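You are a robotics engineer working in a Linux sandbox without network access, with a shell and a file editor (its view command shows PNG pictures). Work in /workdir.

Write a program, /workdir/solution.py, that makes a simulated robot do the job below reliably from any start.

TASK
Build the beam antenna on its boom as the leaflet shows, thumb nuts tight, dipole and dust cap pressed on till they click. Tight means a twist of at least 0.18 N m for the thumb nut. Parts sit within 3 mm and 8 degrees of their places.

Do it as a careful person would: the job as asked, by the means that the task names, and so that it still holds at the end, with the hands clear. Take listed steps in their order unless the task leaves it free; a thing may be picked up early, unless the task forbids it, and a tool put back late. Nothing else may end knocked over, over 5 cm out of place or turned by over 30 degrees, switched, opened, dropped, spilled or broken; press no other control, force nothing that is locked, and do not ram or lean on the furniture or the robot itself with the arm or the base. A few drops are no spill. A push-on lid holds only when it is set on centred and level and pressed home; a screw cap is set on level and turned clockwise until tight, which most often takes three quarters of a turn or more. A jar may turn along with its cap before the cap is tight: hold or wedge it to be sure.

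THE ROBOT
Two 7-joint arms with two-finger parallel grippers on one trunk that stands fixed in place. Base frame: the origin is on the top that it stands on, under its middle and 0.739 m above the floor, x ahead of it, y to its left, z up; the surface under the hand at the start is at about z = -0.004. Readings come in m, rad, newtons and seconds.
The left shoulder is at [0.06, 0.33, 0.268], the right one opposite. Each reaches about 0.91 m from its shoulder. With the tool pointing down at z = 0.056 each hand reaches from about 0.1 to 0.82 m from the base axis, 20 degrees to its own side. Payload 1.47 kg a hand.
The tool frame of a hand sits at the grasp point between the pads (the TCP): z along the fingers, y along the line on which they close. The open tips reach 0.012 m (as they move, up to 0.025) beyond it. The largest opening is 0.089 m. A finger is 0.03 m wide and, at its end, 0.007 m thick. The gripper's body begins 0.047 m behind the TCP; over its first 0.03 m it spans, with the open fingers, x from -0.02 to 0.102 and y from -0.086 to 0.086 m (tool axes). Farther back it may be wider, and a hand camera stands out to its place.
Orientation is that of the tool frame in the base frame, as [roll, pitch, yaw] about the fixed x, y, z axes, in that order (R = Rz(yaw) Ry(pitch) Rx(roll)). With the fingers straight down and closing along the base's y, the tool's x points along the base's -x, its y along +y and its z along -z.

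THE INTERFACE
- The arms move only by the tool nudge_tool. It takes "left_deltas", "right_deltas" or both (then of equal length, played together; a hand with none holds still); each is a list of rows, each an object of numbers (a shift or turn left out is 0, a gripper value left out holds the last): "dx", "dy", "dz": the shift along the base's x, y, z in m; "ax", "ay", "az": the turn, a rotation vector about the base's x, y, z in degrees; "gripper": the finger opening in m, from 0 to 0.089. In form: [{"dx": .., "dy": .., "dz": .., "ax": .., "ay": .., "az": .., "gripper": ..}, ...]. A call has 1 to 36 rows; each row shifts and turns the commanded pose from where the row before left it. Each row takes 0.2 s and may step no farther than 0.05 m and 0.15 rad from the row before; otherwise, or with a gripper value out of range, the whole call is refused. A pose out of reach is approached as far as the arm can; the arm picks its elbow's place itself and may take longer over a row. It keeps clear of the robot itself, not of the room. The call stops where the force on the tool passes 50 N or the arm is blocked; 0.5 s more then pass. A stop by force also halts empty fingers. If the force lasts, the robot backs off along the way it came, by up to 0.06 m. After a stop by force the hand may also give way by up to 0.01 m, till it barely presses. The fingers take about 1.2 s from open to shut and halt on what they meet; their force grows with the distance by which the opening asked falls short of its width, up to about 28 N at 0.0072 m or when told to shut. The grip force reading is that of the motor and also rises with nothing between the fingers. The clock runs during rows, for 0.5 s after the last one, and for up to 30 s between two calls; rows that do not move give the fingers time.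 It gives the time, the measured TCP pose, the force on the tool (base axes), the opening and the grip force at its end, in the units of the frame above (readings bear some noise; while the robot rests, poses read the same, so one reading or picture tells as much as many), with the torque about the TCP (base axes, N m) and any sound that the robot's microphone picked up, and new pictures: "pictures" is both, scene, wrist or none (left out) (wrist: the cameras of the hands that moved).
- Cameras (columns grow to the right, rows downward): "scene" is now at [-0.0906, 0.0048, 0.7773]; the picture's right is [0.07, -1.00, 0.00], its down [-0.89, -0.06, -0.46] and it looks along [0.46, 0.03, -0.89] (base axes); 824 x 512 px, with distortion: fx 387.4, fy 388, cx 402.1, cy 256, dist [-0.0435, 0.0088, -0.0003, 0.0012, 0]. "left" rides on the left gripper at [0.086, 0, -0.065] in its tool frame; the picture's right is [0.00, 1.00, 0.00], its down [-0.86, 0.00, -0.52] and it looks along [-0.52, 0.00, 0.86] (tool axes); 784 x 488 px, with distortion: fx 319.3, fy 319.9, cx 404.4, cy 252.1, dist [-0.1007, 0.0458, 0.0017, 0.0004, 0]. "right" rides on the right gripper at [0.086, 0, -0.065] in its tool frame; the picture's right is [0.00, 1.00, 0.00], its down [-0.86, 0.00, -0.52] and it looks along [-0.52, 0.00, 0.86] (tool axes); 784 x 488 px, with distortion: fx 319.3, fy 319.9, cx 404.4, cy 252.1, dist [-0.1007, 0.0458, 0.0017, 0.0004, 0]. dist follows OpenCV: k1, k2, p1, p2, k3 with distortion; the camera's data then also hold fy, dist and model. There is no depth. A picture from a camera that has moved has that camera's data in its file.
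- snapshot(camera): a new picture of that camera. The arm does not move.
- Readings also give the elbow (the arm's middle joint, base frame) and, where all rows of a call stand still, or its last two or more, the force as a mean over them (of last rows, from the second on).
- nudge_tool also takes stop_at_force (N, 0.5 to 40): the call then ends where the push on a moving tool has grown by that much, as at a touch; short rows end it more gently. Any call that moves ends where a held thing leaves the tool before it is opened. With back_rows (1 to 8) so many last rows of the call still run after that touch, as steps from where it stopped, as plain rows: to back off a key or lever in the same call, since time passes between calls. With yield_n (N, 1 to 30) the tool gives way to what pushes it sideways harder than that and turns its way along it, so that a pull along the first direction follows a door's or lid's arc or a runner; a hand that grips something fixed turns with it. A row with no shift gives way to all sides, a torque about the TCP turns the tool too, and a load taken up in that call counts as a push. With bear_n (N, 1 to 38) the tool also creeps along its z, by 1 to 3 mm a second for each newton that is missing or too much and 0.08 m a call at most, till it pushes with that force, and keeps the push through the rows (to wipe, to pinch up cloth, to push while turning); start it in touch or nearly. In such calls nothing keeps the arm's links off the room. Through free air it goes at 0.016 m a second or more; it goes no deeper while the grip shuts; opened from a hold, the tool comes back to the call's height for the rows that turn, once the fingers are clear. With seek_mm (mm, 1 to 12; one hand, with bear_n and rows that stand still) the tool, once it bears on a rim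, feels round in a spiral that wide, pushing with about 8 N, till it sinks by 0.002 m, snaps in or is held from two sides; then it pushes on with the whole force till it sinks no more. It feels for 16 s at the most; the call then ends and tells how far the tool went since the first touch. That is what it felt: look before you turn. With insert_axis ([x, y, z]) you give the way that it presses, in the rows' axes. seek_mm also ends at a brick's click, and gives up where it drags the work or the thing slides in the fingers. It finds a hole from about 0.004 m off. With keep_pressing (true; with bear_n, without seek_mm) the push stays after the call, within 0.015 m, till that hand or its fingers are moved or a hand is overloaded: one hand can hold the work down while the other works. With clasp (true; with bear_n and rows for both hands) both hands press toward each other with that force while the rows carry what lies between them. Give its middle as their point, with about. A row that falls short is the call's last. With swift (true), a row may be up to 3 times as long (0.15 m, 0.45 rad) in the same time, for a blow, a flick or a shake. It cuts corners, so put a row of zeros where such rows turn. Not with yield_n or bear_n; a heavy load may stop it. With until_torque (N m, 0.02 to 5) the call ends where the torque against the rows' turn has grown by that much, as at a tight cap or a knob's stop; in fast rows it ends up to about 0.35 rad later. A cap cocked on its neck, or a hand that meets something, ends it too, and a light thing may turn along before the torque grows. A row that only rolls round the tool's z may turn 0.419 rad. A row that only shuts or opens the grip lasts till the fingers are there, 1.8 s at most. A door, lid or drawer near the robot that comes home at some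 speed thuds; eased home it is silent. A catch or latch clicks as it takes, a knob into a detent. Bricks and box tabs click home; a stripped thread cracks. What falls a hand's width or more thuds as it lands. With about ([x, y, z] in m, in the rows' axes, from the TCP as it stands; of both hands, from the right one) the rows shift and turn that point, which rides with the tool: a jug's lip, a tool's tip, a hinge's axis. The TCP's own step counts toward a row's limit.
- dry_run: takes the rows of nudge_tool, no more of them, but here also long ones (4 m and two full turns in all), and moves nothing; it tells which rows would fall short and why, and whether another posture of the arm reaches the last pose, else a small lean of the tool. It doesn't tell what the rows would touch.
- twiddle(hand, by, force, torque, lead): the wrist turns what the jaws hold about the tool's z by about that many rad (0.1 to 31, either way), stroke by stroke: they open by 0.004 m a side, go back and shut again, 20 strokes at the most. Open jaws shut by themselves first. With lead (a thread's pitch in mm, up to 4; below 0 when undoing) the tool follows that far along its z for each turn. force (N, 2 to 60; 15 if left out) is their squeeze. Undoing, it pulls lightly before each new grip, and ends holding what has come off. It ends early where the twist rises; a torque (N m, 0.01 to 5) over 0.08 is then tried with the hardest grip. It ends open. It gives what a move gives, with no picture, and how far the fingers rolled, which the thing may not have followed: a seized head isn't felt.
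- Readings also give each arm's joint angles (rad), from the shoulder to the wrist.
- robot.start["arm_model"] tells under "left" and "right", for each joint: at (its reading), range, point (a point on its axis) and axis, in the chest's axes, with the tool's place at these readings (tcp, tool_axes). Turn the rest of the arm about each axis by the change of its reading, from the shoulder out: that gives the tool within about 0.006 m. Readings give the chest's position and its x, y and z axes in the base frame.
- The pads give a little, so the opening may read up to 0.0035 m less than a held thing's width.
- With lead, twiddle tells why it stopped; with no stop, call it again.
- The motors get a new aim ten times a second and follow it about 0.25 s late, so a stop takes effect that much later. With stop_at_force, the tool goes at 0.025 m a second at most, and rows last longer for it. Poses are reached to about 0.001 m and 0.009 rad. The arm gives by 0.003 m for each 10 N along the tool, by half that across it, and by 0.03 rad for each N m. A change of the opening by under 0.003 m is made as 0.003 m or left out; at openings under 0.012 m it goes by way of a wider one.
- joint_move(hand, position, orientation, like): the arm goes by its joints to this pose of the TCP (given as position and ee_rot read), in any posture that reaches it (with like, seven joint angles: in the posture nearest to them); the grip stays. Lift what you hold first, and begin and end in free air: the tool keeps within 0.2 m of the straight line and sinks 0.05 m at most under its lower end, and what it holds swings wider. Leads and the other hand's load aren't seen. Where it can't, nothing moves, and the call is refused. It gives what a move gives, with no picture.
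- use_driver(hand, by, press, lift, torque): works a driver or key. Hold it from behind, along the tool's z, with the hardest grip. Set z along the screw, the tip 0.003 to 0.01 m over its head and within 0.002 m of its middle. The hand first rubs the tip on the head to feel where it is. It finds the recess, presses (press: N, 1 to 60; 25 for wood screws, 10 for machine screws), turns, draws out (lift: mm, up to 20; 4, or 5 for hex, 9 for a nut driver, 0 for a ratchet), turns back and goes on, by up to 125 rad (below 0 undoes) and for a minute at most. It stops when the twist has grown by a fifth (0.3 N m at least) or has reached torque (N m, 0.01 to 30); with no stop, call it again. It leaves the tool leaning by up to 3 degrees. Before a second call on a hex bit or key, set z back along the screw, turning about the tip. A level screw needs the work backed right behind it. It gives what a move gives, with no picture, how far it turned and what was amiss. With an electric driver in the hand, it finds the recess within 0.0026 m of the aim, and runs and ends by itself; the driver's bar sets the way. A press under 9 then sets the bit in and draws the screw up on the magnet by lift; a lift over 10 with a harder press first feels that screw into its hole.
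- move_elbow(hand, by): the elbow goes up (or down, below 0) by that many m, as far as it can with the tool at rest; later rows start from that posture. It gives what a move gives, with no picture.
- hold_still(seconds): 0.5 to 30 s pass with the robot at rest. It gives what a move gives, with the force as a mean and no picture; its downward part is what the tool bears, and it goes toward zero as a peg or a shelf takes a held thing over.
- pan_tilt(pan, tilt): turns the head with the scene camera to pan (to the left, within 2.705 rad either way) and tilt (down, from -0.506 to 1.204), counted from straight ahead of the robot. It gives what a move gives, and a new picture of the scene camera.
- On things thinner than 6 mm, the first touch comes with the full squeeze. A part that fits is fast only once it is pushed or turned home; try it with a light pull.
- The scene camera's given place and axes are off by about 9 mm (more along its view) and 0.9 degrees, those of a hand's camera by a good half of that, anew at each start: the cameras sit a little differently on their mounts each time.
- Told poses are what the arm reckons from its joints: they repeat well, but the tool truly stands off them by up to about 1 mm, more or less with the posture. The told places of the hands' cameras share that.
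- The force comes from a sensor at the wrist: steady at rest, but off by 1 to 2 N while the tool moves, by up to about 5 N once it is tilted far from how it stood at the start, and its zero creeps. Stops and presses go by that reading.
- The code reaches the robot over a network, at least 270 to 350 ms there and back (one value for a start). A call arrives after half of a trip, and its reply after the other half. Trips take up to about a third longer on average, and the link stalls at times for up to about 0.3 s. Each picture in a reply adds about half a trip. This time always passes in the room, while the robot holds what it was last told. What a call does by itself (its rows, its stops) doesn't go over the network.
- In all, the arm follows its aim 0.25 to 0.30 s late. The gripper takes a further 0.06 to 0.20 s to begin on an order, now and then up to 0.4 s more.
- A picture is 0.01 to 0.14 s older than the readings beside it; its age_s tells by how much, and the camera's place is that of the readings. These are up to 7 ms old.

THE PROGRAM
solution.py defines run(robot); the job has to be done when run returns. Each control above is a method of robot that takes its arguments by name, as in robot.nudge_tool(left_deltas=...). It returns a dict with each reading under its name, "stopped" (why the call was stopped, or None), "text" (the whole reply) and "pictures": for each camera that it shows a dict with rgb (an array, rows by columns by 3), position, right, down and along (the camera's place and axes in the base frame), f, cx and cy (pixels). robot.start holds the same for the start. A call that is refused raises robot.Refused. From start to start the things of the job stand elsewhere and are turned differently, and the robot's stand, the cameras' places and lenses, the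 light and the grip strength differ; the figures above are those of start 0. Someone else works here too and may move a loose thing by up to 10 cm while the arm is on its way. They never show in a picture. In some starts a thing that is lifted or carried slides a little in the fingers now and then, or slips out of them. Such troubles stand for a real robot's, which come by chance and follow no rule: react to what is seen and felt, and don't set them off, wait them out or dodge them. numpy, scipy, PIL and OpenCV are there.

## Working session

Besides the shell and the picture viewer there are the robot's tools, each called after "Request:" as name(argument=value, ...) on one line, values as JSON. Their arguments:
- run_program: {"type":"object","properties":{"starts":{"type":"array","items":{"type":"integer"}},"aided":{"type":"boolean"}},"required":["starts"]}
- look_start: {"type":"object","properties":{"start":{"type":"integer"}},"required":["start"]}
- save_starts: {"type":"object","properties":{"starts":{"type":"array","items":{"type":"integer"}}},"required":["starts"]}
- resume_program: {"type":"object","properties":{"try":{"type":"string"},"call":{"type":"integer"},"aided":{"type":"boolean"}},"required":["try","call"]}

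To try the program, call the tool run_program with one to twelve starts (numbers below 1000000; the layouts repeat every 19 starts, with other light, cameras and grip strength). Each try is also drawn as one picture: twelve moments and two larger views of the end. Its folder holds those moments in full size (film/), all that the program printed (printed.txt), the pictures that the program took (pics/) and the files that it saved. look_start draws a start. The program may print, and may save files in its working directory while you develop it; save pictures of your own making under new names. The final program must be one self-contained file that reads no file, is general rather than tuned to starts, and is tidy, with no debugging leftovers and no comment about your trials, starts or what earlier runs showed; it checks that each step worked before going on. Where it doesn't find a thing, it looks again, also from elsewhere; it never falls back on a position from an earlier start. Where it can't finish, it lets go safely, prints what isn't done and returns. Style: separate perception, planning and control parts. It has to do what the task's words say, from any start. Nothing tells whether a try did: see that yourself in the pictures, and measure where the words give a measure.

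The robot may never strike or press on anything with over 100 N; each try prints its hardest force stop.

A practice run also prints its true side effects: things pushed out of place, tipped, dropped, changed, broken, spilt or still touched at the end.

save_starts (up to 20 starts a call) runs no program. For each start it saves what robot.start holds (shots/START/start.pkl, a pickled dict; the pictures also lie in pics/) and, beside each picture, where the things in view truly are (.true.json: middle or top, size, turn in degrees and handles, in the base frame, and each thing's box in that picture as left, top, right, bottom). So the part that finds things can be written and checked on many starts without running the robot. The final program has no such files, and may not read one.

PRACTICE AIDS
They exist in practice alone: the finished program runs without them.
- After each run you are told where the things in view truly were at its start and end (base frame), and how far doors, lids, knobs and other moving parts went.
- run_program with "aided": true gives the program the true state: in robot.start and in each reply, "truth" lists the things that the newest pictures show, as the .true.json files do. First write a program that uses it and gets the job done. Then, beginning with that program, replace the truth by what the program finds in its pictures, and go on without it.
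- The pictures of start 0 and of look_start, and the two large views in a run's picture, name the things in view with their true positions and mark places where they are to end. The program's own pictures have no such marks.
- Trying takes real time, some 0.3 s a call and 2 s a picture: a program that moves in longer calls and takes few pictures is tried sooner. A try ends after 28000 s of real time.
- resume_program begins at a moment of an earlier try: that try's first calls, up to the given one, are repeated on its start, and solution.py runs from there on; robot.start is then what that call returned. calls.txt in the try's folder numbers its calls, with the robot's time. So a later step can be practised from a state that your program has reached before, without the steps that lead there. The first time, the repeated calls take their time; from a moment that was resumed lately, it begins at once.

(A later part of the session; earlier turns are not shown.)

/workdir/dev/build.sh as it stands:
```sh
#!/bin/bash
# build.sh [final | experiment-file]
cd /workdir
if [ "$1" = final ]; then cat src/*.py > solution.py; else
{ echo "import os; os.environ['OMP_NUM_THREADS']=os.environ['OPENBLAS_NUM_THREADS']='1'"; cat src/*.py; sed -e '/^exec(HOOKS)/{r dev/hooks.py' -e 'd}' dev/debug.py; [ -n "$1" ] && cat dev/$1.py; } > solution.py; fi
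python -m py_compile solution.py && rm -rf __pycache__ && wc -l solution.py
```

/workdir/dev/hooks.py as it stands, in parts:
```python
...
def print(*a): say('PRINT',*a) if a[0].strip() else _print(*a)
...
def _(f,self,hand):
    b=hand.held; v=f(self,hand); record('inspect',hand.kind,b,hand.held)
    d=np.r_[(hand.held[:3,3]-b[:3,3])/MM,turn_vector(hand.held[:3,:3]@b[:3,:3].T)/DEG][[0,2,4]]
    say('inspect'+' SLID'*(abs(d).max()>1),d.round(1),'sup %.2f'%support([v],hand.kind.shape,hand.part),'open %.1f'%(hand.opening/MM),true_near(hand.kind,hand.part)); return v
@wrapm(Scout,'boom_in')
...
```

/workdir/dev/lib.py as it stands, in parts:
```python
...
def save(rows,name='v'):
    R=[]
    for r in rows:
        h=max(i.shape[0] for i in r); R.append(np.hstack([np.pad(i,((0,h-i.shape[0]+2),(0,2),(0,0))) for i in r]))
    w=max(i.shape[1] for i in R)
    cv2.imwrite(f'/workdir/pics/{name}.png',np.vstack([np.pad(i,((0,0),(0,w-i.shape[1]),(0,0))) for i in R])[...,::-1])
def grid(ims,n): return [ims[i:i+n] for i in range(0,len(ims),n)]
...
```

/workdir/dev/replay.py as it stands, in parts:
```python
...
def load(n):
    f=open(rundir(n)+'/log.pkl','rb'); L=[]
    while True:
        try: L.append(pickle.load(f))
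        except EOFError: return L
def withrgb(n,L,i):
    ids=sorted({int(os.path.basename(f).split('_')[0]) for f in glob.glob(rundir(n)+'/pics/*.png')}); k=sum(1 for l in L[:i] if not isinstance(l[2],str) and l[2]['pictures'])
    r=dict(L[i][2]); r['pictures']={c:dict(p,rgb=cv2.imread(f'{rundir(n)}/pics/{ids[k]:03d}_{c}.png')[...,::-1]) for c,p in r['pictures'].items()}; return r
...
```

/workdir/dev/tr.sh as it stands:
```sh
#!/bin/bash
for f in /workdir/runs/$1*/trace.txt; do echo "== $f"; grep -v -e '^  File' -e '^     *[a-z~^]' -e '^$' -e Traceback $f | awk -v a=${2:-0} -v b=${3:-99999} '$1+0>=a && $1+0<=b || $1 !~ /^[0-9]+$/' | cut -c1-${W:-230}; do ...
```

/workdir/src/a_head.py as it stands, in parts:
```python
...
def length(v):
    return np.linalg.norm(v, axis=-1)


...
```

```bash
cd /workdir && cat src/g_control.py src/d_find.py src/d_scene.py src/b_skinds.py
```

```text
# ======================================================================
# Control
# ======================================================================

WIDE_OPEN = 0.089


class Trouble(Exception):
    """A step did not work out; it may be tried again."""


class Link:
    """The line to the robot, which keeps its newest readings and the sounds that it has heard."""

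    def __init__(self, robot):
        self.robot, self.readings, self.sounds = robot, dict(robot.start), ""

    def call(self, name, **arguments):
        try:
            reply = getattr(self.robot, name)(**arguments)
        except self.robot.Refused as refusal:
            raise Trouble(f"{name} was refused: {refusal}") from refusal
        self.readings.update(reply)
        self.sounds += str(reply.get("heard", ""))
        return reply

    def picture(self, camera):
        return self.call("snapshot", camera=camera)["pictures"][camera]


class Hand:
    """One arm with its gripper and camera."""

    def __init__(self, link, side):
        self.link, self.side = link, side
        self.arm = Arm(link.readings["arm_model"][side], np.array(link.readings["chest position"]))
        self.told_camera = inverse(self.pose) @ View(link.readings["pictures"][side]).told
        self.mount = np.eye(4)
        self.other = self.bench = self.boom = None
        self.kind = self.held = self.width = None

    def read(self, name):
        return np.array(self.link.readings[f"{self.side}_{name}"], float)

    @property
    def pose(self):
        return pose(self.read("position"), Rotation.from_euler("xyz", self.read("ee_rot")).as_matrix())

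    @property
    def posture(self):
        return self.read("joint angles")

    @property
    def opening(self):
        return float(self.read("opening"))

    @property
    def camera(self):
        return self.told_camera @ self.mount

    @property
    def part(self):
        """Where the held part is."""
        return self.pose @ self.held

    def has_lost_part(self):
        return self.kind is not None and self.opening < max(self.width - 5 * MM, 0.3 * self.width)

    def load_balls(self):
        if self.kind is None:
            return np.zeros((0, 4))
        points = self.kind.shape.points
        points = apply(self.held, points[::len(points) // 40])
        return np.c_[points, np.zeros(len(points))]

    def balls(self, posture=None, loaded=True):
        on_tool = np.r_[hand_balls(self.opening), self.load_balls()[:None if loaded else 0]]
        middles, radii, _ = self.arm.balls(self.posture if posture is None else posture, on_tool)
        return middles[0], radii

    def planner(self, opening=None, other_balls=None):
        """For the hand as it is, or for the empty hand with that opening."""
        load = self.load_balls()[:None if opening is None else 0]
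        return Planner(self.arm, self.bench, self.posture, self.opening if opening is None else opening,
                       load, other_balls or self.other.balls())

    def view(self):
        """A picture from the resting hand, with the robot's own parts marked as covered."""
        self.link.call("hold_still", seconds=0.5)
        view = View(self.link.picture(self.side), self.mount)
        fingers = [corners * MM for corners, _ in finger_pieces(self.opening)]
        view.blocked = view.silhouette(fingers, self.pose, 4)
        middles, radii = self.balls()
        view.cover(middles[:18], radii[:18])
        view.cover(*self.other.balls())
        return view

    def nudge(self, rows, **options):
        return self.link.call("nudge_tool", **{self.side + "_deltas": rows}, **options)

    @staticmethod
    def rows(shift, twist=np.zeros(3), step=0.02):
        count = int(min(32, max(1, np.ceil(length(shift) / step), np.ceil(length(twist) / 0.1))))
        values = np.r_[shift, np.asarray(twist) / DEG] / count
        return [dict(zip(("dx", "dy", "dz", "ax", "ay", "az"), values.tolist()))] * count

    def offset(self, goal):
        now = self.pose
        return goal[:3, 3] - now[:3, 3], turn_vector(goal[:3, :3] @ now[:3, :3].T)

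    def move(self, goal, step=0.02, **options):
        """Straight to a pose of the tool."""
        return self.nudge(self.rows(*self.offset(goal), step), **options)

    def shift(self, by, step=0.02, **options):
        return self.nudge(self.rows(by, step=step), **options)

    def settle(self, goal):
        """To a nearby pose, as closely as the arm's steps of a millimetre and half a degree allow."""
        for _ in range(4):
            shift, twist = self.offset(goal)
            if np.abs(shift).max() < 0.62 * MM and np.abs(twist).max() < 0.4 * DEG:
                return
            self.nudge(self.rows(np.round(shift / MM) * MM, np.round(2 * twist / DEG) * DEG / 2, 0.01) + [{}] * 2)

    def feel(self, shift=np.zeros(3)):
        """Makes a small slow shift and gives the force on the tool at rest after it."""
        self.nudge(self.rows(shift, step=2 * MM) + [{}] * 2)
        return self.read("mean force")

    def ease(self, free, push, allowed=2.5):
        """Gives way to a sideways push; free is the force reading out of touch. Gives the push that is left."""
        for _ in range(3):
            if length(push[:2]) < allowed:
                break
            push = self.feel(np.round(0.9 * unit(push * [1, 1, 0])) * MM) - free
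        return push

    def approach(self, goal):
        """Straight to a pose, giving up at a touch."""
        stopped = self.move(goal, 5 * MM, stop_at_force=6)["stopped"]
        if stopped:
            raise Trouble(f"the {self.side} hand stopped: {stopped}")
        self.settle(goal)

    def grip(self, opening):
        return self.nudge([{"gripper": float(np.clip(opening, 0, WIDE_OPEN))}])

    def release(self, opening):
        self.grip(opening)
        self.kind = self.held = self.width = None

    def travel(self, goals):
        """By the joints to the first of these postures that has a clear way."""
        for goal in goals[:5]:
            if np.abs(goal - self.posture).max() < 0.003:
                return
            way = self.planner().way(goal)
            if way is not None and all(self._joint_move(posture) for posture in way):
                return
        raise Trouble(f"the {self.side} arm has no clear way")

    def _joint_move(self, posture):
        tool = self.arm.tools(posture)[0]
        try:
            reply = self.link.call("joint_move", hand=self.side, position=tool[:3, 3].tolist(), like=posture.tolist(),
                                   orientation=Rotation.from_matrix(tool[:3, :3]).as_euler("xyz").tolist())
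        except Trouble:
            return False
        if reply["stopped"]:
            raise Trouble(f"the {self.side} arm stopped: {reply['stopped']}")
        return True

    def parked(self):
        """A posture out to the arm's own side, clear of the work."""
        return np.array([np.sign(self.arm.shoulder[1]) * self.arm.axes[0, 2] * 0.9, -0.7, 0, 2.4, 0, 1.44, 0])

    def park(self):
        if np.abs(self.parked() - self.posture)[:6].max() > 0.15:
            self.travel([np.r_[self.parked()[:6], np.clip(self.posture[6], -1.5, 1.5)]])


def brush(size):
    return cv2.getStructuringElement(cv2.MORPH_ELLIPSE, (size, size))


def ring(radius):
    return cv2.circle(np.zeros((2 * radius + 1,) * 2, np.uint8), (radius, radius), radius, 1)


class TopView:
    """A view redrawn from straight above, with only what lies in the open."""

    CELL = 1.5 * MM

    def __init__(self, view, bench):
        self.view, self.level = view, bench.level
        self.frame = bench.frame @ pose([bench.X_RANGE[0], bench.Y_RANGE[0], 12 * MM])
        x, y = np.meshgrid(*[np.arange(0, high - low, self.CELL) for low, high in (bench.X_RANGE, bench.Y_RANGE)])
        points = apply(self.frame, np.stack([x, y, 0 * x], -1))
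        pixels = view.project(points)
        steep = unit(view.eye - points)[..., 2] > 0.42
        furniture, dark, foot = [view.sample(pixels, mask) > 0 for mask in bench.masks(view)]
        self.open = view.shows(pixels) & steep & ~furniture
        self.bare, self.foot = self.open & ~dark, self.open & foot
        colours = view.sample(pixels)
        self.relative = colours / self._usual(colours[self.bare])
        grey = self.relative.mean(-1)
        ground = cv2.medianBlur(np.where(self.bare, np.clip(100 * grey, 60, 255), 100).astype(np.uint8), 55) / 100
        self.shade = grey / np.where(self.foot, self._usual(grey[self.foot]), ground)
        self.coloured = self.relative.max(-1) > 1.45 * self.relative.min(-1) + 0.08

    @staticmethod
    def _usual(values):
        return np.maximum(np.median(values, 0), 0.01) if len(values) else 1.0

    def mask(self, colour):
        """Which cells have a part's colour, taken against the bench's own."""
        r, g, b = np.moveaxis(self.relative, -1, 0)
        if colour == "black":
            return (self.shade < 0.72) & ~self.coloured & (self.bare | self.foot)
        if colour == "white":
            return (self.shade > 1.25) & ~self.coloured & (g > 1.05)
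        if colour == "brass":
            around = cv2.erode(self.shade, ring(5))
            glinting = (around > 1.15) & (around > self.shade + 0.3) & (cv2.erode(g, ring(5)) > 1.1)
            return (((g > 1.3 * b) & (r > 0.95 * g) & (r < 1.5 * g) & (r > 0.8) & (b > 0.22 * r))
                    | (cv2.dilate(glinting.astype(np.uint8), brush(15)) > 0))
        if colour == "orange":
            return (r > 1.6 * g) & (g > 1.2 * b) & (r > 0.9)
        if colour == "red":
            return (r > 2.6 * g) & (g < 1.5 * b + 0.08) & (r > 0.5)
        if colour == "gold":
            return (g > 2.2 * b) & (r > g) & (r < 1.8 * g) & (r > 0.8)
        if colour == "green":
            return (g > 1.6 * r) & (g > 1.3 * b) & (g > 0.4)
        return (b > 1.8 * r) & (b > 1.3 * g) & (b > 0.5)

    def sees(self, point):
        """Whether a part at this place would show."""
        cell = apply(inverse(self.frame), self.view.on_level(self.view.project(point), self.frame[2, 3]))
        cells = cell[:2] / self.CELL + np.array([[(0, 0), (9, 0), (-9, 0), (0, 9), (0, -9)]])
        return self.view.sample(cells, self.bare.astype(np.uint8)).all()

    def spots(self, kind):
        """Patches that may be such a part: a level pose with y along the patch, and how well it suits, up to 1."""
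        mask = (self.mask(kind.colour) & self.open).astype(np.uint8)
        slim = kind in ELEMENTS or kind is NUTS
        if kind is not DIPOLES:
            mask = cv2.morphologyEx(mask, cv2.MORPH_CLOSE, brush(7))
        solid = cv2.morphologyEx(mask, cv2.MORPH_OPEN, brush(3 if slim else 9))
        size = np.sort(np.ptp(kind.shape.pieces[0], axis=0))
        usual = 1.25 * size[1] * size[2] / self.CELL ** 2
        count, _, stats, middles = cv2.connectedComponentsWithStats(solid)
        found = []
        for share, middle in zip(stats[1:, cv2.CC_STAT_AREA] / usual, middles[1:]):
            if not 0.2 < share < 3:
                continue
            angle, suits = self._longest_line(mask, middle) if kind.long else (0, self._plain_around(middle))
            suits = suits ** 3 * min(1.0, 1.5 * share, 1.7 / share) ** 2
            if suits > 0.03:
                place = self.frame @ pose([*middle * self.CELL, 0], turn((angle - np.pi / 2) * Z))
                place[:3, 3] = self.view.on_level(self.view.project(place[:3, 3]), self.level + (24 if kind.long else 10) * MM)
                found.append((place, suits))
        return found

    def _plain_around(self, middle):
        cells = middle + rod(np.zeros(3), Z, 0.025 / self.CELL)[None, :24, :2]
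        return 1 - 0.6 * min(1.0, 2 * self.view.sample(cells, (self.coloured & self.open).astype(np.float32)).mean())

    def _longest_line(self, mask, middle):
        angles = np.arange(0, np.pi, 2 * DEG)
        steps = np.arange(-0.07, 0.07, self.CELL) / self.CELL
        lines = middle + steps[:, None] * np.c_[np.cos(angles), np.sin(angles)][:, None]
        filled = self.view.sample(lines, cv2.dilate(mask, brush(13)).astype(np.float32)).mean(1)
        smooth = sum((9 - abs(k)) * np.roll(filled, k) for k in range(-8, 9))
        return angles[smooth.argmax()], filled.max()


def meeting_point(views, points, near):
    """Where the lines of sight to the points come closest to each other."""
    normal, push = 0.003 * np.eye(3), 0.003 * near
    for view, point in zip(views, points):
        sight = unit(point - view.eye)
        across = np.eye(3) - np.outer(sight, sight)
        normal, push = normal + across, push + across @ point
    return np.linalg.solve(normal, push)


def identify(views, kind, spot):
    """The pose of the part near a spot, whichever way it lies, and how well the views bear it out."""
    tried = []
    for rest in kind.rests:
        upright = abs(rest[2, 2]) > 0.999
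        if kind.long or (upright and not kind.spins):
            angles = [0]
        else:
            angles = range(0, 180 if upright else 360, 30 if kind.spins else 45)
        for angle, slide in itertools.product(angles, range(-36, 37, 9) if kind in ELEMENTS else (0,)):
            guess = spot @ pose(slide * MM * Y, turn(angle * DEG * Z) @ rest)
            place = fit_pose(views, kind.shape, guess, leeway(6, (1, 1, 15), guess[:3, :3].T), (12, 9, 6, 4))
            tried.append((support(views, kind.shape, place), place))
    tried.sort(key=lambda t: -t[0])
    place, _ = best_fit(views, kind.shape, [place for _, place in tried[:6]], leeway(4, 8), (7, 5, 4, 3, 3, 2, 2))
    jogs = [shifted(place, 2.5 * MM * d) for d in (0 * Z, Z, -Z, X, -X, Y, -Y)]
    place, _ = best_fit(views, kind.shape, jogs, leeway(3, 5), (4, 3, 3, 2, 2))
    if kind in ELEMENTS and place[2, 2] < 0:
        place = place @ pose(axes=turn(np.pi * Y))
    return refine(views, kind.shape, place)


def refine(views, shape, place):
    """A last fit of a lying part, which is taken to lie flat unless the views clearly say otherwise."""
    free, merit = best_fit(views, shape, [place], leeway(2, 4), (4, 3, 2, 2))
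    flat = levelled(free)
    tilt = length(step_between(free, flat)[3:])
    flat, flat_merit = best_fit(views, shape, [flat], leeway(2, (0.02, 0.02, 4), flat[:3, :3].T), (3, 2, 2))
    return (flat, flat_merit) if flat_merit > merit - (0.15 if tilt < 10 * DEG else 0) else (free, merit)


def best_fit(views, shape, guesses, stiffness, reaches):
    """Of the fits from several guesses the one that the views bear out best, and how well."""
    places = [fit_pose(views, shape, guess, stiffness, reaches) for guess in guesses]
    merits = [support(views, shape, place) for place in places]
    return places[np.argmax(merits)], max(merits)


def find_in_hand(view, shape, tool, held):
    """A part's pose between the jaws, and how well the view bears it out."""
    axes = held[:3, :3].T
    place, merit = best_fit([view], shape, [tool @ held], leeway((0.1, 0.05, 0.05), 0.1, axes), (3, 2, 2))
    guesses = [tool @ shifted(held, np.array([x, 0, z]) * MM) for x in (-8, -4, 0, 4, 8) for z in (-3, 0, 3)]
    slid, slid_merit = best_fit([view], shape, guesses, leeway((3, 0.05, 3), (0.1, 3, 0.1), axes), (6, 5, 4, 3, 2, 2))
    sight, moved = unit(place[:3, 3] - view.eye), slid[:3, 3] - apply(tool, held[:3, 3])
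    change = length([length(np.cross(moved, sight)) / MM, moved @ sight / (3.5 * MM),
                     angle_between(slid[:3, 2], place[:3, 2]) / (4 * DEG)])
    if slid_merit > merit + 0.05 and change > 1:
        return inverse(tool) @ slid, slid_merit
    return inverse(tool) @ place, merit


def find_boom(view):
    """The boom ahead of the robot, from the head camera; None if it does not show."""
    ahead = pose([0.35, 0, -4 * MM], turn(-np.pi / 2 * Z))
    boom, merit = scan(view, BOOM, ahead, (0.15, 0.3), 8 * MM, 27 * DEG, 3 * DEG)
    return fit_pose([view], BOOM, boom, leeway((10, 10, 1), (0.1, 0.1, 3)), (5, 3, 2, 2)) if merit > 0.45 else None


def level_on_boom(view, boom):
    """Corrects the head camera's pose so that it sees the boom where it is known to be."""
    seen, _ = scan(view, BOOM, boom, (0.048, 0.048), 4 * MM, 3 * DEG, 1.5 * DEG)
    seen = fit_pose([view], BOOM, seen, leeway(10, (0.3, 0.3, 2)), (4, 3, 2, 2))
    view.pose = boom @ inverse(seen) @ view.pose


def find_flat(view, shape, around, spans):
    """A large thing that stands level on the bench near a pose."""
    place, _ = scan(view, shape, around, spans, 6 * MM, 15 * DEG, 2.5 * DEG)
    return fit_pose([view], shape, place, leeway((6, 6, 0.1), (0.01, 0.01, 3)), (4, 3, 2))


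def follow_boom(views, boom, span):
    """The boom after it may have been shifted by up to the span."""
    guesses = [boom]
    for view in views if span else ():
        rough, _ = scan(view, BOOM, boom, (span, span), 6 * MM, 20 * DEG, 2 * DEG)
        guesses.append(scan(view, BOOM, rough, (8 * MM, 8 * MM), 2 * MM, 2 * DEG, DEG)[0])
    return best_fit(views, BOOM, guesses, leeway((3, 3, 0.05), (0.01, 0.01, 1)), (10, 7, 4, 3, 2, 2))


class Kind:
    """A sort of part.

    jaws lists the part's axes along which it can be gripped, each with its width;
    tips is the height of the finger tips over the part's origin in a grip from above;
    rests are the ways it can lie; spins is how many turns about z look the same (0: all);
    flat is the thickness of a long part's ends, and how far past their middle the tips reach from the edge.
    """

    def __init__(self, name, shape, colour, jaws, tips, rests, spins, flat=None):
        self.name, self.shape, self.colour, self.spins, self.flat = name, shape, colour, spins, flat
        self.jaws = [(side * axis, width * MM) for axis, width in jaws for side in (1, -1)]
        self.tips = tips * MM
        self.rests = [turn(np.multiply(rest, DEG)) for rest in rests]
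        self.long = shape.radius > 0.05

    def alikes(self, place):
        """The poses that cannot be told from this one."""
        count = self.spins or 24
        return [place @ pose(axes=turn(2 * np.pi * i / count * Z)) for i in range(count)]


def round_jaws(width):
    return [(bearing(a * DEG), width) for a in range(0, 180, 15)]


SADDLES = Kind("saddle", SADDLE, "black", [(X, 24), (Y, 30)], -1.5,
               [(0, 0, 0), (0, 90, 0), (90, 0, 0), (180, 0, 0), (18, 0, 0)], 2)
NUTS = Kind("thumb nut", NUT, "brass", round_jaws(26), -4, [(0, 0, 0), (180, 0, 0), (35, 0, 0), (90, 0, 0)], 0)
CAPS = Kind("dust cap", CAP, "orange", round_jaws(21), -3.5, [(0, 0, 0), (30, 0, 0), (90, 0, 0)], 0)
DIPOLES = Kind("dipole", DIPOLE, "white", [(X, 30)], -6.5,
               [(0, a, 0) for a in (0, 90, -90, 40, -40, 135, -135, 180)], 2, (4, 11))
ELEMENTS = [Kind(colour + " element", element_shape(colour), colour, [(X, 12)], -2.5,
                 [(0, 0, 0), (0, 90, 0)], 2, (8, 3)) for colour in ELEMENT_LENGTHS]
```

```bash
cd /workdir && cat dev/debug.py dev/replay.py dev/lib.py; grep -n "^def \|^class \|^[A-Z_, ]* = " src/a_head.py src/c_view.py src/e_arm.py
```

```text
# ---- debug ----
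import os, pickle, time, traceback, functools
cv2.setNumThreads(1)
np.set_printoptions(precision=2, suppress=True, linewidth=170)
def show(p): return '[%s | %s]'%(' '.join('%.1f'%v for v in p[:3,3]*1000),' '.join('%.1f'%v for v in Rotation.from_matrix(p[:3,:3]).as_euler('xyz',degrees=True)))
class D: log=None; n=0; t=0; truth=[]; out=None; job=None; calls=[]
def say(*a):
    line='%3d %4.0f '%(D.n,D.t)+' '.join(str(x) for x in a)
    if D.out: D.out.write(line+'\n'); D.out.flush()
    else: _print(line)
def _slim(r):
    r=dict(r); r['pictures']={c:{k:v for k,v in p.items() if k!='rgb'} for c,p in (r.get('pictures') or {}).items()}; return r
def _fmt(v):
    if isinstance(v,np.ndarray) and v.shape==(4,4): return show(v)
    if isinstance(v,(float,np.floating)): return '%.4g'%v
    if isinstance(v,(Kind,Seat)): return v.name[:18]
    if isinstance(v,Hand): return v.side
    if isinstance(v,Grip): return 'grip(w%.0f lean%.0f c%.1f)'%(v.width/MM,angle_between(v.tool[:3,2],-Z)/DEG,v.cost)
    if isinstance(v,tuple): return ' '.join(_fmt(x) for x in v)
    if isinstance(v,(bool,np.bool_,str,int)): return str(v)
    return ''
_call=Link.call
def _logged(self,name,**a):
    try: r=_call(self,name,**a)
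    except Trouble as e:
        D.n+=1
        if D.log: pickle.dump((name,a,str(e)),D.log); D.log.flush()
        say('REFUSED',str(e)[:200]); raise
    D.n+=1; D.t=r.get('time_s',D.t)
    if r.get('truth'): D.truth=r['truth']
    if D.log: pickle.dump((name,a,_slim(r)),D.log); D.log.flush()
    extra=[l for l in r['text'].split('\n') if l and not l.startswith(('left','right','time_s','chest','head','Picture','picture'))]
    if name in('nudge_tool','twiddle','joint_move','hold_still') and (r.get('stopped') or name=='twiddle' or 'bear_n' in a or r.get('heard')):
        h=a.get('hand') or ('left' if 'left_deltas' in a else 'right')
        say('   >',name,{k:v for k,v in a.items() if 'deltas' not in k and k not in('position','like','orientation','hand','insert_axis')},'z%.1f'%(r[h+'_position'][2]*1000),'F',r[h+'_force'],' | '.join(extra)[:260])
    return r
Link.call=_logged
def trace(owner,name,before=False):
    f=getattr(owner,name,None) if owner else globals().get(name)
    if f is None: return
    @functools.wraps(f)
    def g(*a,**k):
        if before: say('##',name,_fmt(a))
        try: r=f(*a,**k)
        except Trouble as e: say('!!',name,_fmt(a),'TROUBLE',e); raise
        if not before: say(name,_fmt(a),'->',_fmt(r))
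        return r
    if owner: setattr(owner,name,g)
    else: globals()[name]=g
def true_near(kind,p):
    T=[x for x in D.truth if x['name'].endswith(kind.name)]
    if not T: return ''
    x=min(T,key=lambda x:length(np.array(x['centre'])-p[:3,3]))
    return 'err %s yaw %s tilt %s'%(((p[:3,3]-x['centre'])*1000).round(1),x.get('yaw'),x.get('tilt'))
exec(HOOKS)
_run=run
def run(robot):
    if type(robot).__name__ not in ('Replay','Sim'):
        D.log=open('log.pkl','wb'); D.out=open('trace.txt','w'); pickle.dump(('start',{},_slim(robot.start)),D.log)
    D.truth=robot.start.get('truth',[])
    t=time.process_time()
    try: (globals().get('experiment') or _run)(robot)
    except Exception: say(traceback.format_exc())
    say('END cpu %.0f'%(time.process_time()-t))
    if D.log: print(' '*3000)
# from replay import *; R=play('012_start3', stop=call_no, exp=None)  -> runs current src against logged replies
from lib import *
import lib
exec(open('/workdir/dev/debug.py').read().replace('exec(HOOKS)',open('/workdir/dev/hooks.py').read()),lib.__dict__)
from lib import *
def rundir(n): return sorted(glob.glob(f'/workdir/runs/{n}'+('' if '_start' in n else '*')))[0]
def load(n):
    f=open(rundir(n)+'/log.pkl','rb'); L=[]
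    while True:
        try: L.append(pickle.load(f))
        except EOFError: return L
def withrgb(n,L,i):
    ids=sorted({int(os.path.basename(f).split('_')[0]) for f in glob.glob(rundir(n)+'/pics/*.png')}); k=sum(1 for l in L[:i] if not isinstance(l[2],str) and l[2]['pictures'])
    r=dict(L[i][2]); r['pictures']={c:dict(p,rgb=cv2.imread(f'{rundir(n)}/pics/{ids[k]:03d}_{c}.png')[...,::-1]) for c,p in r['pictures'].items()}; return r
class Halt(BaseException): pass
class Replay:
    class Refused(Exception): pass
    def __init__(s,n,stop): s.n=n; s.L=load(n); s.i=0; s.stop=stop; s.start=withrgb(n,s.L,0)
    def __getattr__(s,name):
        def f(**a):
            s.i+=1
            if s.i>=len(s.L) or s.i>s.stop: raise Halt('end')
            if s.L[s.i][0]!=name: raise Halt(f'diverged at {s.i}: {name} vs {s.L[s.i][0]}')
            if isinstance(s.L[s.i][2],str): raise s.Refused(s.L[s.i][2])
            return withrgb(s.n,s.L,s.i)
        return f
def play(n,stop=10**9,exp=None,quiet=0):
    if exp: exec(open(f'/workdir/dev/{exp}.py').read(),lib.__dict__)
    R=Replay(n,stop); D.n=0; frames={}
    say0=lib.say; lib.say=lambda *a: say0(*a) if D.n>=quiet else None
    try: lib.run(R)
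    except Halt as e:
        print('HALT',e); tb=e.__traceback__
        while tb: frames[tb.tb_frame.f_code.co_name]=dict(tb.tb_frame.f_locals); tb=tb.tb_next
    lib.say=say0
    return D.job,frames
def state(n,call=None):
    fs=sorted(glob.glob(rundir(n)+'/state*.pkl'),key=lambda f:int(f.split('state')[-1][:-4]))
    if call is not None: fs=[f for f in fs if int(f.split('state')[-1][:-4])<=call] or fs[:1]
    return lib._U(open(fs[-1],'rb')).load()
class Shot:
    """hand view at snapshot call i, with tool pose, opening and truth"""
    def __init__(s,n,i,L=None):
        L=L or load(n); S=state(n,i); r=withrgb(n,L,i); s.side=side=list(r['pictures'])[0]
        H=S[2 if side=='left' else 3]; s.boom=H['boom']; s.view=View(r['pictures'][side],H['mount']); s.truth=r.get('truth',[])
        j=i
        while isinstance(L[j][2],str) or side+'_position' not in L[j][2]: j-=1
        q=L[j][2]; s.tool=pose(q[side+'_position'],Rotation.from_euler('xyz',q[side+'_ee_rot']).as_matrix()); s.opening=q[side+'_opening']
        s.view.blocked=s.view.silhouette([c*MM for c,_ in finger_pieces(s.opening)],s.tool,4)
    def true(s,name):
        x=min([x for x in s.truth if x['name'].endswith(name)],key=lambda x:length(x['centre']-s.tool[:3,3])); return pose(x['centre'],turn(x['yaw']*DEG*Z)),x['tilt']
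import os
os.environ['OMP_NUM_THREADS']=os.environ['OPENBLAS_NUM_THREADS']='1'
import pickle,sys,glob,json,time
for f in sorted(glob.glob('/workdir/src/*.py')): exec(compile(open(f).read(),f,'exec'))
np.set_printoptions(precision=2, suppress=True, linewidth=170)
def truth(s):
    th={}
    for c in ('scene','left','right'):
        for x in json.load(open(f'/workdir/shots/{s}/pics/000_{c}.true.json'))['things']: th[(x['name'],tuple(x['centre']))]=x
    return list(th.values())
def start(s): return pickle.load(open(f'/workdir/shots/{s}/start.pkl','rb'))
def show(p): return '[%s | %s]'%(' '.join('%.1f'%v for v in p[:3,3]*1000),' '.join('%.1f'%v for v in Rotation.from_matrix(p[:3,:3]).as_euler('xyz',degrees=True)))
def draw(v,S,place,sc=3,half=70,c=None,gamma=1,more=()):
    c=v.project(place[:3,3]) if c is None else np.array(c)
    hx,hy=(half,half) if np.isscalar(half) else half
    M=np.array([[sc,0,sc*(hx-c[0])],[0,sc,sc*(hy-c[1])]],float)
    src=(255*(v.rgb/255)**gamma).astype(np.uint8); src[...,2][v.blocked>0]=np.minimum(255,src[...,2][v.blocked>0].astype(int)+50)
    im=cv2.warpAffine(src,M,(int(2*hx*sc),int(2*hy*sc)),flags=cv2.INTER_CUBIC)
    for S,place in [(S,place),*more]:
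        if S is None: continue
        e=Edges(v,S,place,3)
        for p,m,s in zip(e.pixels,e.miss,e.strength):
            cv2.circle(im,tuple(np.round(M@np.r_[p,1]).astype(int)),1,(0,255,0) if s>0.5 and abs(m)<1 else (255,0,0),-1)
    return im
def save(rows,name='v'):
    R=[]
    for r in rows:
        h=max(i.shape[0] for i in r); R.append(np.hstack([np.pad(i,((0,h-i.shape[0]+2),(0,2),(0,0))) for i in r]))
    w=max(i.shape[1] for i in R)
    cv2.imwrite(f'/workdir/pics/{name}.png',np.vstack([np.pad(i,((0,0),(0,w-i.shape[1]),(0,0))) for i in R])[...,::-1])
def grid(ims,n): return [ims[i:i+n] for i in range(0,len(ims),n)]
if os.path.exists('/workdir/pics/v.png') and not os.environ.get('KEEP'): os.remove('/workdir/pics/v.png')
src/a_head.py:18:MM = 0.001
src/a_head.py:19:DEG = np.pi / 180
src/a_head.py:20:X, Y, Z = np.eye(3)
src/a_head.py:23:def unit(v):
src/a_head.py:28:def length(v):
src/a_head.py:32:def turn(vector):
src/a_head.py:37:def turn_vector(matrix):
src/a_head.py:41:def angle_between(a, b):
src/a_head.py:45:def align(a, b):
src/a_head.py:53:def pose(place=(0, 0, 0), axes=np.eye(3)):
src/a_head.py:59:def inverse(p):
src/a_head.py:63:def apply(p, points):
src/a_head.py:67:def shifted(p, by):
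src/a_head.py:71:def stepped(p, step):
src/a_head.py:76:def step_between(a, b):
src/a_head.py:81:def levelled(p):
src/a_head.py:87:def heading(v):
src/a_head.py:91:def bearing(angle):
src/a_head.py:95:def wrap(angle):
src/c_view.py:7:class View:
src/c_view.py:81:class Edges:
src/c_view.py:121:def leeway(shifts, turns, axes=np.eye(3)):
src/c_view.py:128:def fit_pose(views, shape, guess, stiffness, reaches=(8, 8, 5, 5, 3, 3, 2, 2)):
src/c_view.py:143:def support(views, shape, place):
src/c_view.py:150:def scan(view, shape, middle, spans, step, turn_span, turn_step):
src/c_view.py:167:def calibrate(views, tools, opening, boom):
src/e_arm.py:7:def chain(a, b, radius, count):
src/e_arm.py:13:LINK_BALLS = (
src/e_arm.py:25:def hand_balls(opening):
src/e_arm.py:41:FINGER_BALLS = 24
src/e_arm.py:44:class Arm:
```

```bash
cd /workdir && cat src/c_view.py; sed -i "s/' SLID'\*(abs(d).max()>1)/' SLID'*bool(abs(d).max()>1)/" dev/hooks.py; dev/build.sh; W=200 dev/tr.sh 016_start9 | tail -50
```

```text
# ======================================================================
# Perception
# ======================================================================

class View:
    """A picture and its camera. mount is how the camera truly sits, from where it is told to be."""

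    def __init__(self, picture, mount=np.eye(4)):
        self.rgb = cv2.GaussianBlur(np.asarray(picture["rgb"], np.float32), (0, 0), 0.7)
        axes = np.stack([picture["right"], picture["down"], picture["along"]], 1)
        self.told = pose(picture["position"], turn(turn_vector(axes)))
        self.pose = self.told @ mount
        self.focal = np.array([picture["f"], picture.get("fy", picture["f"])])
        self.centre = np.array([picture["cx"], picture["cy"]])
        self.dist = np.asarray(picture.get("dist", np.zeros(5)), float)
        self.blocked = np.zeros(self.rgb.shape[:2], np.uint8)

    @property
    def eye(self):
        return self.pose[:3, 3]

    def _distort(self, xy):
        k1, k2, p1, p2, k3 = self.dist
        x, y = xy[..., 0], xy[..., 1]
        r2 = np.minimum(x * x + y * y, 3.0)
        gain = 1 + r2 * (k1 + r2 * (k2 + r2 * k3))
        return np.stack([x * gain + 2 * p1 * x * y + p2 * (r2 + 2 * x * x),
                         y * gain + 2 * p2 * x * y + p1 * (r2 + 2 * y * y)], -1)

    def project(self, points):
        seen = (np.asarray(points) - self.eye) @ self.pose[:3, :3]
        xy = np.clip(seen[..., :2] / np.maximum(seen[..., 2:], 0.005), -8, 8)
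        return self._distort(xy) * self.focal + self.centre

    def ray(self, pixels):
        goal = (np.asarray(pixels, float) - self.centre) / self.focal
        xy = goal.copy()
        for _ in range(12):
            xy += 0.8 * (goal - self._distort(xy))
        return unit(np.concatenate([xy, np.ones_like(xy[..., :1])], -1)) @ self.pose[:3, :3].T

    def on_level(self, pixels, height):
        """Where the pixels' rays reach that height."""
        ray = self.ray(pixels)
        return self.eye + ray * (height - self.eye[2]) / np.minimum(ray[..., 2:], -1e-3)

    def shows(self, pixels, margin=3):
        """Which pixels lie in the picture and are not covered."""
        size = np.array(self.blocked.shape[::-1])
        inside = ((pixels >= margin) & (pixels < size - 1 - margin)).all(-1)
        at = np.clip(np.round(pixels), 0, size - 1).astype(int)
        return inside & (self.blocked[at[..., 1], at[..., 0]] == 0)

    def sample(self, pixels, image=None):
        pixels = np.asarray(pixels, np.float32)
        return cv2.remap(self.rgb if image is None else image, pixels[..., 0], pixels[..., 1],
                         cv2.INTER_LINEAR, borderMode=cv2.BORDER_REPLICATE)

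    def silhouette(self, pieces, place, grow=0):
        """Mask of the pixels that convex pieces cover."""
        mask = np.zeros_like(self.blocked)
        for piece in pieces:
            points = apply(place, piece)
            points = points[unit(points - self.eye) @ self.pose[:3, 2] > 0.15]
            if len(points) < 3:
                continue
            rim = cv2.convexHull(np.round(16 * self.project(points)).astype(np.int32))
            cv2.fillConvexPoly(mask, rim, 1, shift=4)
            if grow:
                cv2.polylines(mask, [rim], True, 1, 2 * grow, shift=4)
        return mask

    def cover(self, middles, radii):
        """Marks what lies behind these balls as covered."""
        rings = [rod(m, m + MM * unit(m - self.eye), 1.15 * r, 10) for m, r in zip(middles, radii) if r > 0.01]
        self.blocked |= self.silhouette(rings, np.eye(4))


class Edges:
    """A shape's outline in one view, and how far from it the picture has matching edges."""

    def __init__(self, view, shape, place, reach):
        index, out = shape.outline(place, view.eye)
        points = apply(place, shape.points[index])
        pixels = view.project(points)
        keep = view.shows(pixels)
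        index, out, self.points, self.pixels = index[keep], out[keep], points[keep], pixels[keep]
        slopes = np.stack([view.project(self.points + 1e-4 * d) - self.pixels for d in (X, Y, Z)], 2) / 1e-4
        along = np.einsum("nij,nj->ni", slopes, shape.along[index] @ place[:3, :3].T)
        away = np.einsum("nij,nj->ni", slopes, out @ place[:3, :3].T)
        self.normal = unit(along[:, ::-1] * [1, -1])
        self.normal *= np.sign((self.normal * away).sum(1))[:, None]
        self.slope = np.einsum("ni,nij->nj", self.normal, slopes)
        self.miss, self.strength = np.zeros((2, len(index)))
        if len(index):
            self._search(view, shape.tint[index], reach)

    def _search(self, view, tint, reach):
        offsets = np.arange(-2 * reach - 2, 2 * reach + 3) / 2
        colours = view.sample(self.pixels[:, None] + offsets[:, None] * self.normal[:, None])
        profile = np.einsum("nsc,nc->ns", colours, tint)
        fall, offsets = profile[:, :-2] - profile[:, 2:], offsets[1:-1]
        peaks = (fall[:, 1:-1] >= fall[:, :-2]) & (fall[:, 1:-1] > fall[:, 2:])
        merit = peaks * np.sqrt(np.maximum(fall[:, 1:-1], 0)) / (1 + (offsets[1:-1] / reach) ** 2)
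        best, rows = merit.argmax(1) + 1, np.arange(len(fall))
        before, top, after = fall[rows, best - 1], fall[rows, best], fall[rows, best + 1]
        self.miss = offsets[best] + np.clip(0.25 * (after - before) / np.maximum(2 * top - before - after, 1e-6), -0.25, 0.25)
        self.strength = np.clip((merit.max(1) ** 2 - 2.0) / 6.0, 0, 1)

    def weights(self, reach):
        return self.strength / (1 + (self.miss / (0.35 * reach)) ** 2) / (0.5 * reach) ** 2

    def by_step(self, frame):
        """How the outline moves for a small step of all its points in the axes of frame."""
        axes = frame[:3, :3]
        return np.c_[self.slope @ axes, np.cross(self.points - frame[:3, 3], self.slope) @ axes]


def leeway(shifts, turns, axes=np.eye(3)):
    """Stiffness of a guess that may be off by so many mm along, and degrees about, the axes."""
    spread = np.r_[np.broadcast_to(shifts, 3) * MM, np.broadcast_to(turns, 3) * DEG]
    both = np.kron(np.eye(2), axes)
    return both / spread ** 2 @ both.T


def fit_pose(views, shape, guess, stiffness, reaches=(8, 8, 5, 5, 3, 3, 2, 2)):
    """Moves a shape from the guess onto its edges in the views, searching so many pixels in each round."""
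    place = guess
    for reach in reaches:
        normal, push = stiffness.copy(), -stiffness @ step_between(guess, place)
        for view in views:
            edges = Edges(view, shape, place, reach)
            slope = edges.by_step(place)
            weighted = slope.T * edges.weights(reach)
            normal += weighted @ slope
            push += weighted @ edges.miss
        place = stepped(place, np.linalg.solve(normal, push))
    return place


def support(views, shape, place):
    """The share of a shape's outline that the views bear out."""
    found = [Edges(view, shape, place, 3) for view in views]
    votes = np.concatenate([e.strength * np.exp(-(e.miss / 1.5) ** 2) for e in found])
    return votes.sum() / (len(votes) + 3)


def scan(view, shape, middle, spans, step, turn_span, turn_step):
    """Tries a grid of level shifts and turns around a pose; gives the best pose and its merit up to 1."""
    shifts = np.array(list(itertools.product(*[np.arange(-s, s + step / 2, step) for s in spans], [0])))
    best, best_merit = middle, -np.inf
    for angle in np.arange(-turn_span, turn_span + turn_step / 2, turn_step):
        place = pose(middle[:3, 3], turn(angle * Z) @ middle[:3, :3])
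        index, out = shape.outline(place, view.eye)
        some = slice(None, None, max(1, len(index) // 60))
        points, out = apply(place, shape.points[index[some]]), 0.8 * step * out[some] @ place[:3, :3].T
        inner, outer = view.project(points - out + shifts[:, None]), view.project(points + out + shifts[:, None])
        contrast = ((view.sample(inner) - view.sample(outer)) * shape.tint[index[some]]).sum(2)
        merits = (np.tanh(contrast / 20) * view.shows(inner)).mean(1)
        if merits.max() > best_merit:
            best, best_merit = shifted(place, shifts[merits.argmax()]), merits.max()
    return best, best_merit


def calibrate(views, tools, opening, boom):
    """Finds a hand camera's true mount, and the boom, from views of the boom and of the hand's own fingers."""
    fingers = Shape(finger_pieces(opening))
    mount = np.eye(4)
    boom = level = levelled(boom)
    stiffness = np.zeros((12, 12))
    stiffness[:6, :6], stiffness[6:, 6:] = leeway((4, 4, 10), 0.5), leeway(30, (0.02, 0.02, 5))
    rounds = [(reach, False) for reach in (30, 20, 12, 8, 4)] + [(reach, True) for reach in (14, 14, 10, 7, 5, 3, 3, 2, 2)]
    for reach, with_boom in rounds:
        normal = stiffness.copy()
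        push = -stiffness @ np.r_[step_between(np.eye(4), mount), step_between(level, boom)]
        for view, tool in zip(views, tools):
            view.pose = view.told @ mount
            view.blocked[:] = 0
            edges = Edges(view, fingers, tool, min(reach, 3) if with_boom else reach)
            terms = [(edges, np.c_[-edges.by_step(view.pose), np.zeros((len(edges.miss), 6))], 0.3)]
            if with_boom:
                view.blocked = view.silhouette(fingers.pieces, tool, 6)
                edges = Edges(view, BOOM, boom, reach)
                terms.append((edges, np.c_[-edges.by_step(view.pose), edges.by_step(boom)], 1.0))
            for edges, slope, share in terms:
                weighted = slope.T * edges.weights(reach) * share
                normal += weighted @ slope
                push += weighted @ edges.miss
        step = np.linalg.solve(normal, push)
        mount, boom = stepped(mount, step[:6]), stepped(boom, step[6:])
    for view in views:
        view.pose = view.told @ mount
    return mount, boom
2148 solution.py
== /workdir/runs/016_start9/trace.txt
 16   25 calibrate [1.3 -3.1 -1.0 | 0.0 -0.0 0.1] [343.2 -11.5 -6.7 | 0.0 0.1 -83.9] 0.89
 44   70 calibrate [0.6 -1.4 -3.4 | -0.3 0.2 0.6] [342.7 -11.5 -6.9 | -0.0 0.0 -84.0] 0.90
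 56   88 ## build saddle 31 mm from the red end
 62   98 identify saddle [385.1 -335.8 11.7 | 0.0 -0.0 -63.0] 0.75 err [ 0.1  0.2 -0.3] yaw -63.0 tilt 0
 62   98 take right grip(w24 lean0 c0.5) slant 0 spare 16
 67  108    > nudge_tool {'stop_at_force': 6} z39.3 F [-0.3, 0.2, 0.7] stopped in row 11 (right hand): the force on the tool changed by as much as was asked; the commanded pose now lies on the row's l
 68  110 PRINT the right hand stopped: stopped in row 11 (right hand): the force on the tool changed by as much as was asked; the commanded pose now lies on the row's line, as far along as the tool go
 76  120 identify saddle [421.5 -269.0 94.9 | 24.4 0.0 -82.8] 0.18 err [36.5 67.  82.9] yaw -63.0 tilt 0
 79  125 identify saddle [487.8 -228.5 1.1 | 91.6 -4.6 -33.2] 0.61 err [-1.2 -4.5 -2.9] yaw -33.0 tilt 0
 79  125 take right grip(w24 lean90 c4.2) slant 5 spare 16
 89  145 PRINT the saddle has been moved; trying again
 98  158 identify saddle [489.4 -224.1 4.0 | -0.0 0.0 -32.4] 0.79 err [ 0.4 -0.1 -0. ] yaw -33.0 tilt 0
 98  158 take right grip(w24 lean0 c0.5) slant 0 spare 16
TypeError: can't multiply sequence by non-int of type 'numpy.bool'
110  179 END cpu 10
```

```bash
cd /workdir && cat > /tmp/a.py <<'E'
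import sys; sys.path.insert(0,'/workdir/dev')
from replay import *
L=load('016_start9')
for i in range(62,70):
    print(i,L[i][0],{k:(v if 'deltas' not in k else (len(v),v[0])) for k,v in L[i][1].items() if k not in('like',)})
    r=L[i][2]
    print('   ',r.get('right_position'),r.get('right_ee_rot'),r.get('right_force'),r.get('right_opening'), r.get('right_joint angles'))
    print('   ',[(x['name'],x['centre'],x['yaw'],x['tilt']) for x in r.get('truth',[]) if length(np.array(x['centre'][:2])-[.385,-.335])<.15])
print(L[67][2]['text'])
ims=[withrgb('016_start9',L,i)['pictures']['right']['rgb'] for i in (62,66,76,79) ]
save(grid([cv2.resize(i,None,fx=.8,fy=.8) for i in ims],2))
E
python /tmp/a.py
```

```text
Traceback (most recent call last):
  File "/tmp/a.py", line 5, in <module>
    print(i,L[i][0],{k:(v if 'deltas' not in k else (len(v),v[0])) for k,v in L[i][1].items() if k not in('like',)})
    ~~~~~^^^^^^^^^^^^^^^^^^^^^^^^^^^^^^^^^^^^^^^^^^^^^^^^^^^^^^^^^^^^^^^^^^^^^^^^^^^^^^^^^^^^^^^^^^^^^^^^^^^^^^^^^^^
  File "<string>", line 66, in print
AttributeError: 'int' object has no attribute 'strip'
```

View /workdir/pics/v.png

```text
The path /workdir/pics/v.png does not exist. Please provide a valid path.
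```

```bash
cd /workdir && sed -i "s/^def print(\*a): .*/def print(*a,**k): say('PRINT',*a) if D.out and str(a[0]).strip() else _print(*a,**k)/" dev/hooks.py && python /tmp/a.py
```

```text
62 snapshot {'camera': 'right'}
    None None None None None
    [('element saddle', [0.385, -0.336, 0.012], -63.0, 0), ('element saddle', [0.424, -0.429, 0.008], 130.0, 18), ('element saddle', [0.438, -0.335, 0.012], 143.0, 0), ('parts board', [0.356, -0.332, -0.003], -83.0, 0)]
63 nudge_tool {'right_deltas': (1, {'gripper': 0.04})}
    [0.3855, -0.342, 0.0825] [-3.142, -0.087, 1.046] [-0.2, 0.1, 0.0] 0.0401 [-0.098, -0.232, 0.033, 2.773, 0.161, 0.567, -1.248]
    [('element saddle', [0.385, -0.336, 0.012], -63.0, 0), ('element saddle', [0.424, -0.429, 0.008], 130.0, 18), ('element saddle', [0.438, -0.335, 0.012], 143.0, 0), ('parts board', [0.356, -0.332, -0.003], -83.0, 0)]
64 joint_move {'hand': 'right', 'position': [0.38514793735241903, -0.3358384609424806, 0.08543873745307784], 'orientation': [3.1415916315121635, -6.566378592864908e-06, 0.4715993578758484]}
    [0.3852, -0.3356, 0.0855] [-3.14, 0.0, 0.473] [-0.2, -0.1, 0.1] 0.0401 [-0.04, -0.222, 0.023, 2.74, 0.01, 0.623, -0.497]
    [('element saddle', [0.385, -0.336, 0.012], -63.0, 0), ('element saddle', [0.424, -0.429, 0.008], 130.0, 18), ('element saddle', [0.438, -0.335, 0.012], 143.0, 0), ('parts board', [0.356, -0.332, -0.003], -83.0, 0)]
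65 hold_still {'seconds': 0.5}
    [0.385, -0.3358, 0.0857] [-3.142, 0.0, 0.473] [-0.2, -0.3, -0.1] 0.0401 [-0.04, -0.223, 0.023, 2.74, 0.009, 0.625, -0.497]
    [('element saddle', [0.385, -0.336, 0.012], -63.0, 0), ('element saddle', [0.424, -0.429, 0.008], 130.0, 18), ('element saddle', [0.438, -0.335, 0.012], 143.0, 0), ('parts board', [0.356, -0.332, -0.003], -83.0, 0)]
66 snapshot {'camera': 'right'}
    None None None None None
    [('element saddle', [0.385, -0.336, 0.012], -63.0, 0), ('element saddle', [0.424, -0.429, 0.008], 130.0, 18), ('element saddle', [0.438, -0.335, 0.012], 143.0, 0), ('parts board', [0.356, -0.332, -0.003], -83.0, 0)]
67 nudge_tool {'right_deltas': (11, {'dx': 1.0454628389000575e-05, 'dy': 9.702974452503858e-06, 'dz': -0.004555518416907717, 'ax': 0.0018686334365466074, 'ay': 0.0008885941540661285, 'az': 0.008363480870031997}), 'stop_at_force': 6}
    [0.3863, -0.3358, 0.0393] [-3.142, 0.0, 0.473] [-0.3, 0.2, 0.7] 0.0401 [-0.04, -0.058, 0.024, 2.763, 0.002, 0.436, -0.49]
    [('element saddle', [0.385, -0.336, 0.012], -63.0, 0), ('element saddle', [0.424, -0.429, 0.008], 130.0, 18), ('element saddle', [0.401, -0.381, 0.012], 144.0, 0), ('parts board', [0.356, -0.332, -0.003], -83.0, 0)]
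68 nudge_tool {'right_deltas': (3, {'dx': -0.0003666666666666633, 'dy': 6.666666666665932e-05, 'dz': 0.015400000000000002, 'ax': 0.0340033499240171, 'ay': 0.01740107003589689, 'az': -2.05590324251869e-16})}
    [0.3836, -0.3356, 0.0849] [-3.142, 0.0, 0.473] [-0.5, -0.1, -0.1] 0.0401 [-0.038, -0.227, 0.021, 2.747, 0.009, 0.62, -0.497]
    [('element saddle', [0.385, -0.336, 0.012], -63.0, 0), ('element saddle', [0.424, -0.429, 0.008], 130.0, 18), ('element saddle', [0.401, -0.381, 0.012], 144.0, 0), ('parts board', [0.356, -0.332, -0.003], -83.0, 0)]
69 hold_still {'seconds': 1}
    [0.3839, -0.3356, 0.0851] [-3.142, 0.0, 0.473] [-0.4, -0.1, 0.0] 0.0401 [-0.038, -0.225, 0.021, 2.745, 0.009, 0.621, -0.496]
    [('element saddle', [0.385, -0.336, 0.012], -63.0, 0), ('element saddle', [0.424, -0.429, 0.008], 130.0, 18), ('element saddle', [0.401, -0.381, 0.012], 144.0, 0), ('parts board', [0.356, -0.332, -0.003], -83.0, 0)]
time_s: 108.5
left_position: [0.2326, 0.5473, 0.312]
left_ee_rot: [3.142, 0.0, 2.403]
left_force: [0.5, 0.7, 0.1]
left_wrist_torque: [-0.12, 0.08, 0.0]
left_opening: 0.0888
left_finger_force: 0.0
left_joint angles: [-0.895, -0.698, -0.003, 2.398, -0.002, 1.442, 1.506]
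left_elbow: [-0.0332, 0.2139, 0.526]
right_position: [0.3863, -0.3358, 0.0393]
right_ee_rot: [-3.142, 0.0, 0.473]
right_force: [-0.3, 0.2, 0.7]
right_wrist_torque: [-0.03, -0.09, 0.0]
right_opening: 0.0401
right_finger_force: 0.9
right_joint angles: [-0.04, -0.058, 0.024, 2.763, 0.002, 0.436, -0.49]
right_elbow: [0.0951, -0.3299, 0.5637]
right joints allow a turn about the tool's z of: [3.491, -2.618]
chest position: [0.0, -0.0001, 0.268]
chest axes: [[1.0, 0.0, 0.0], [0.0, 1.0, 0.0], [0.0, 0.0, 1.0]]
head pan, tilt: [-0.045, 1.051]
stopped in row 11 (right hand): the force on the tool changed by as much as was asked; the commanded pose now lies on the row's line, as far along as the tool got
```

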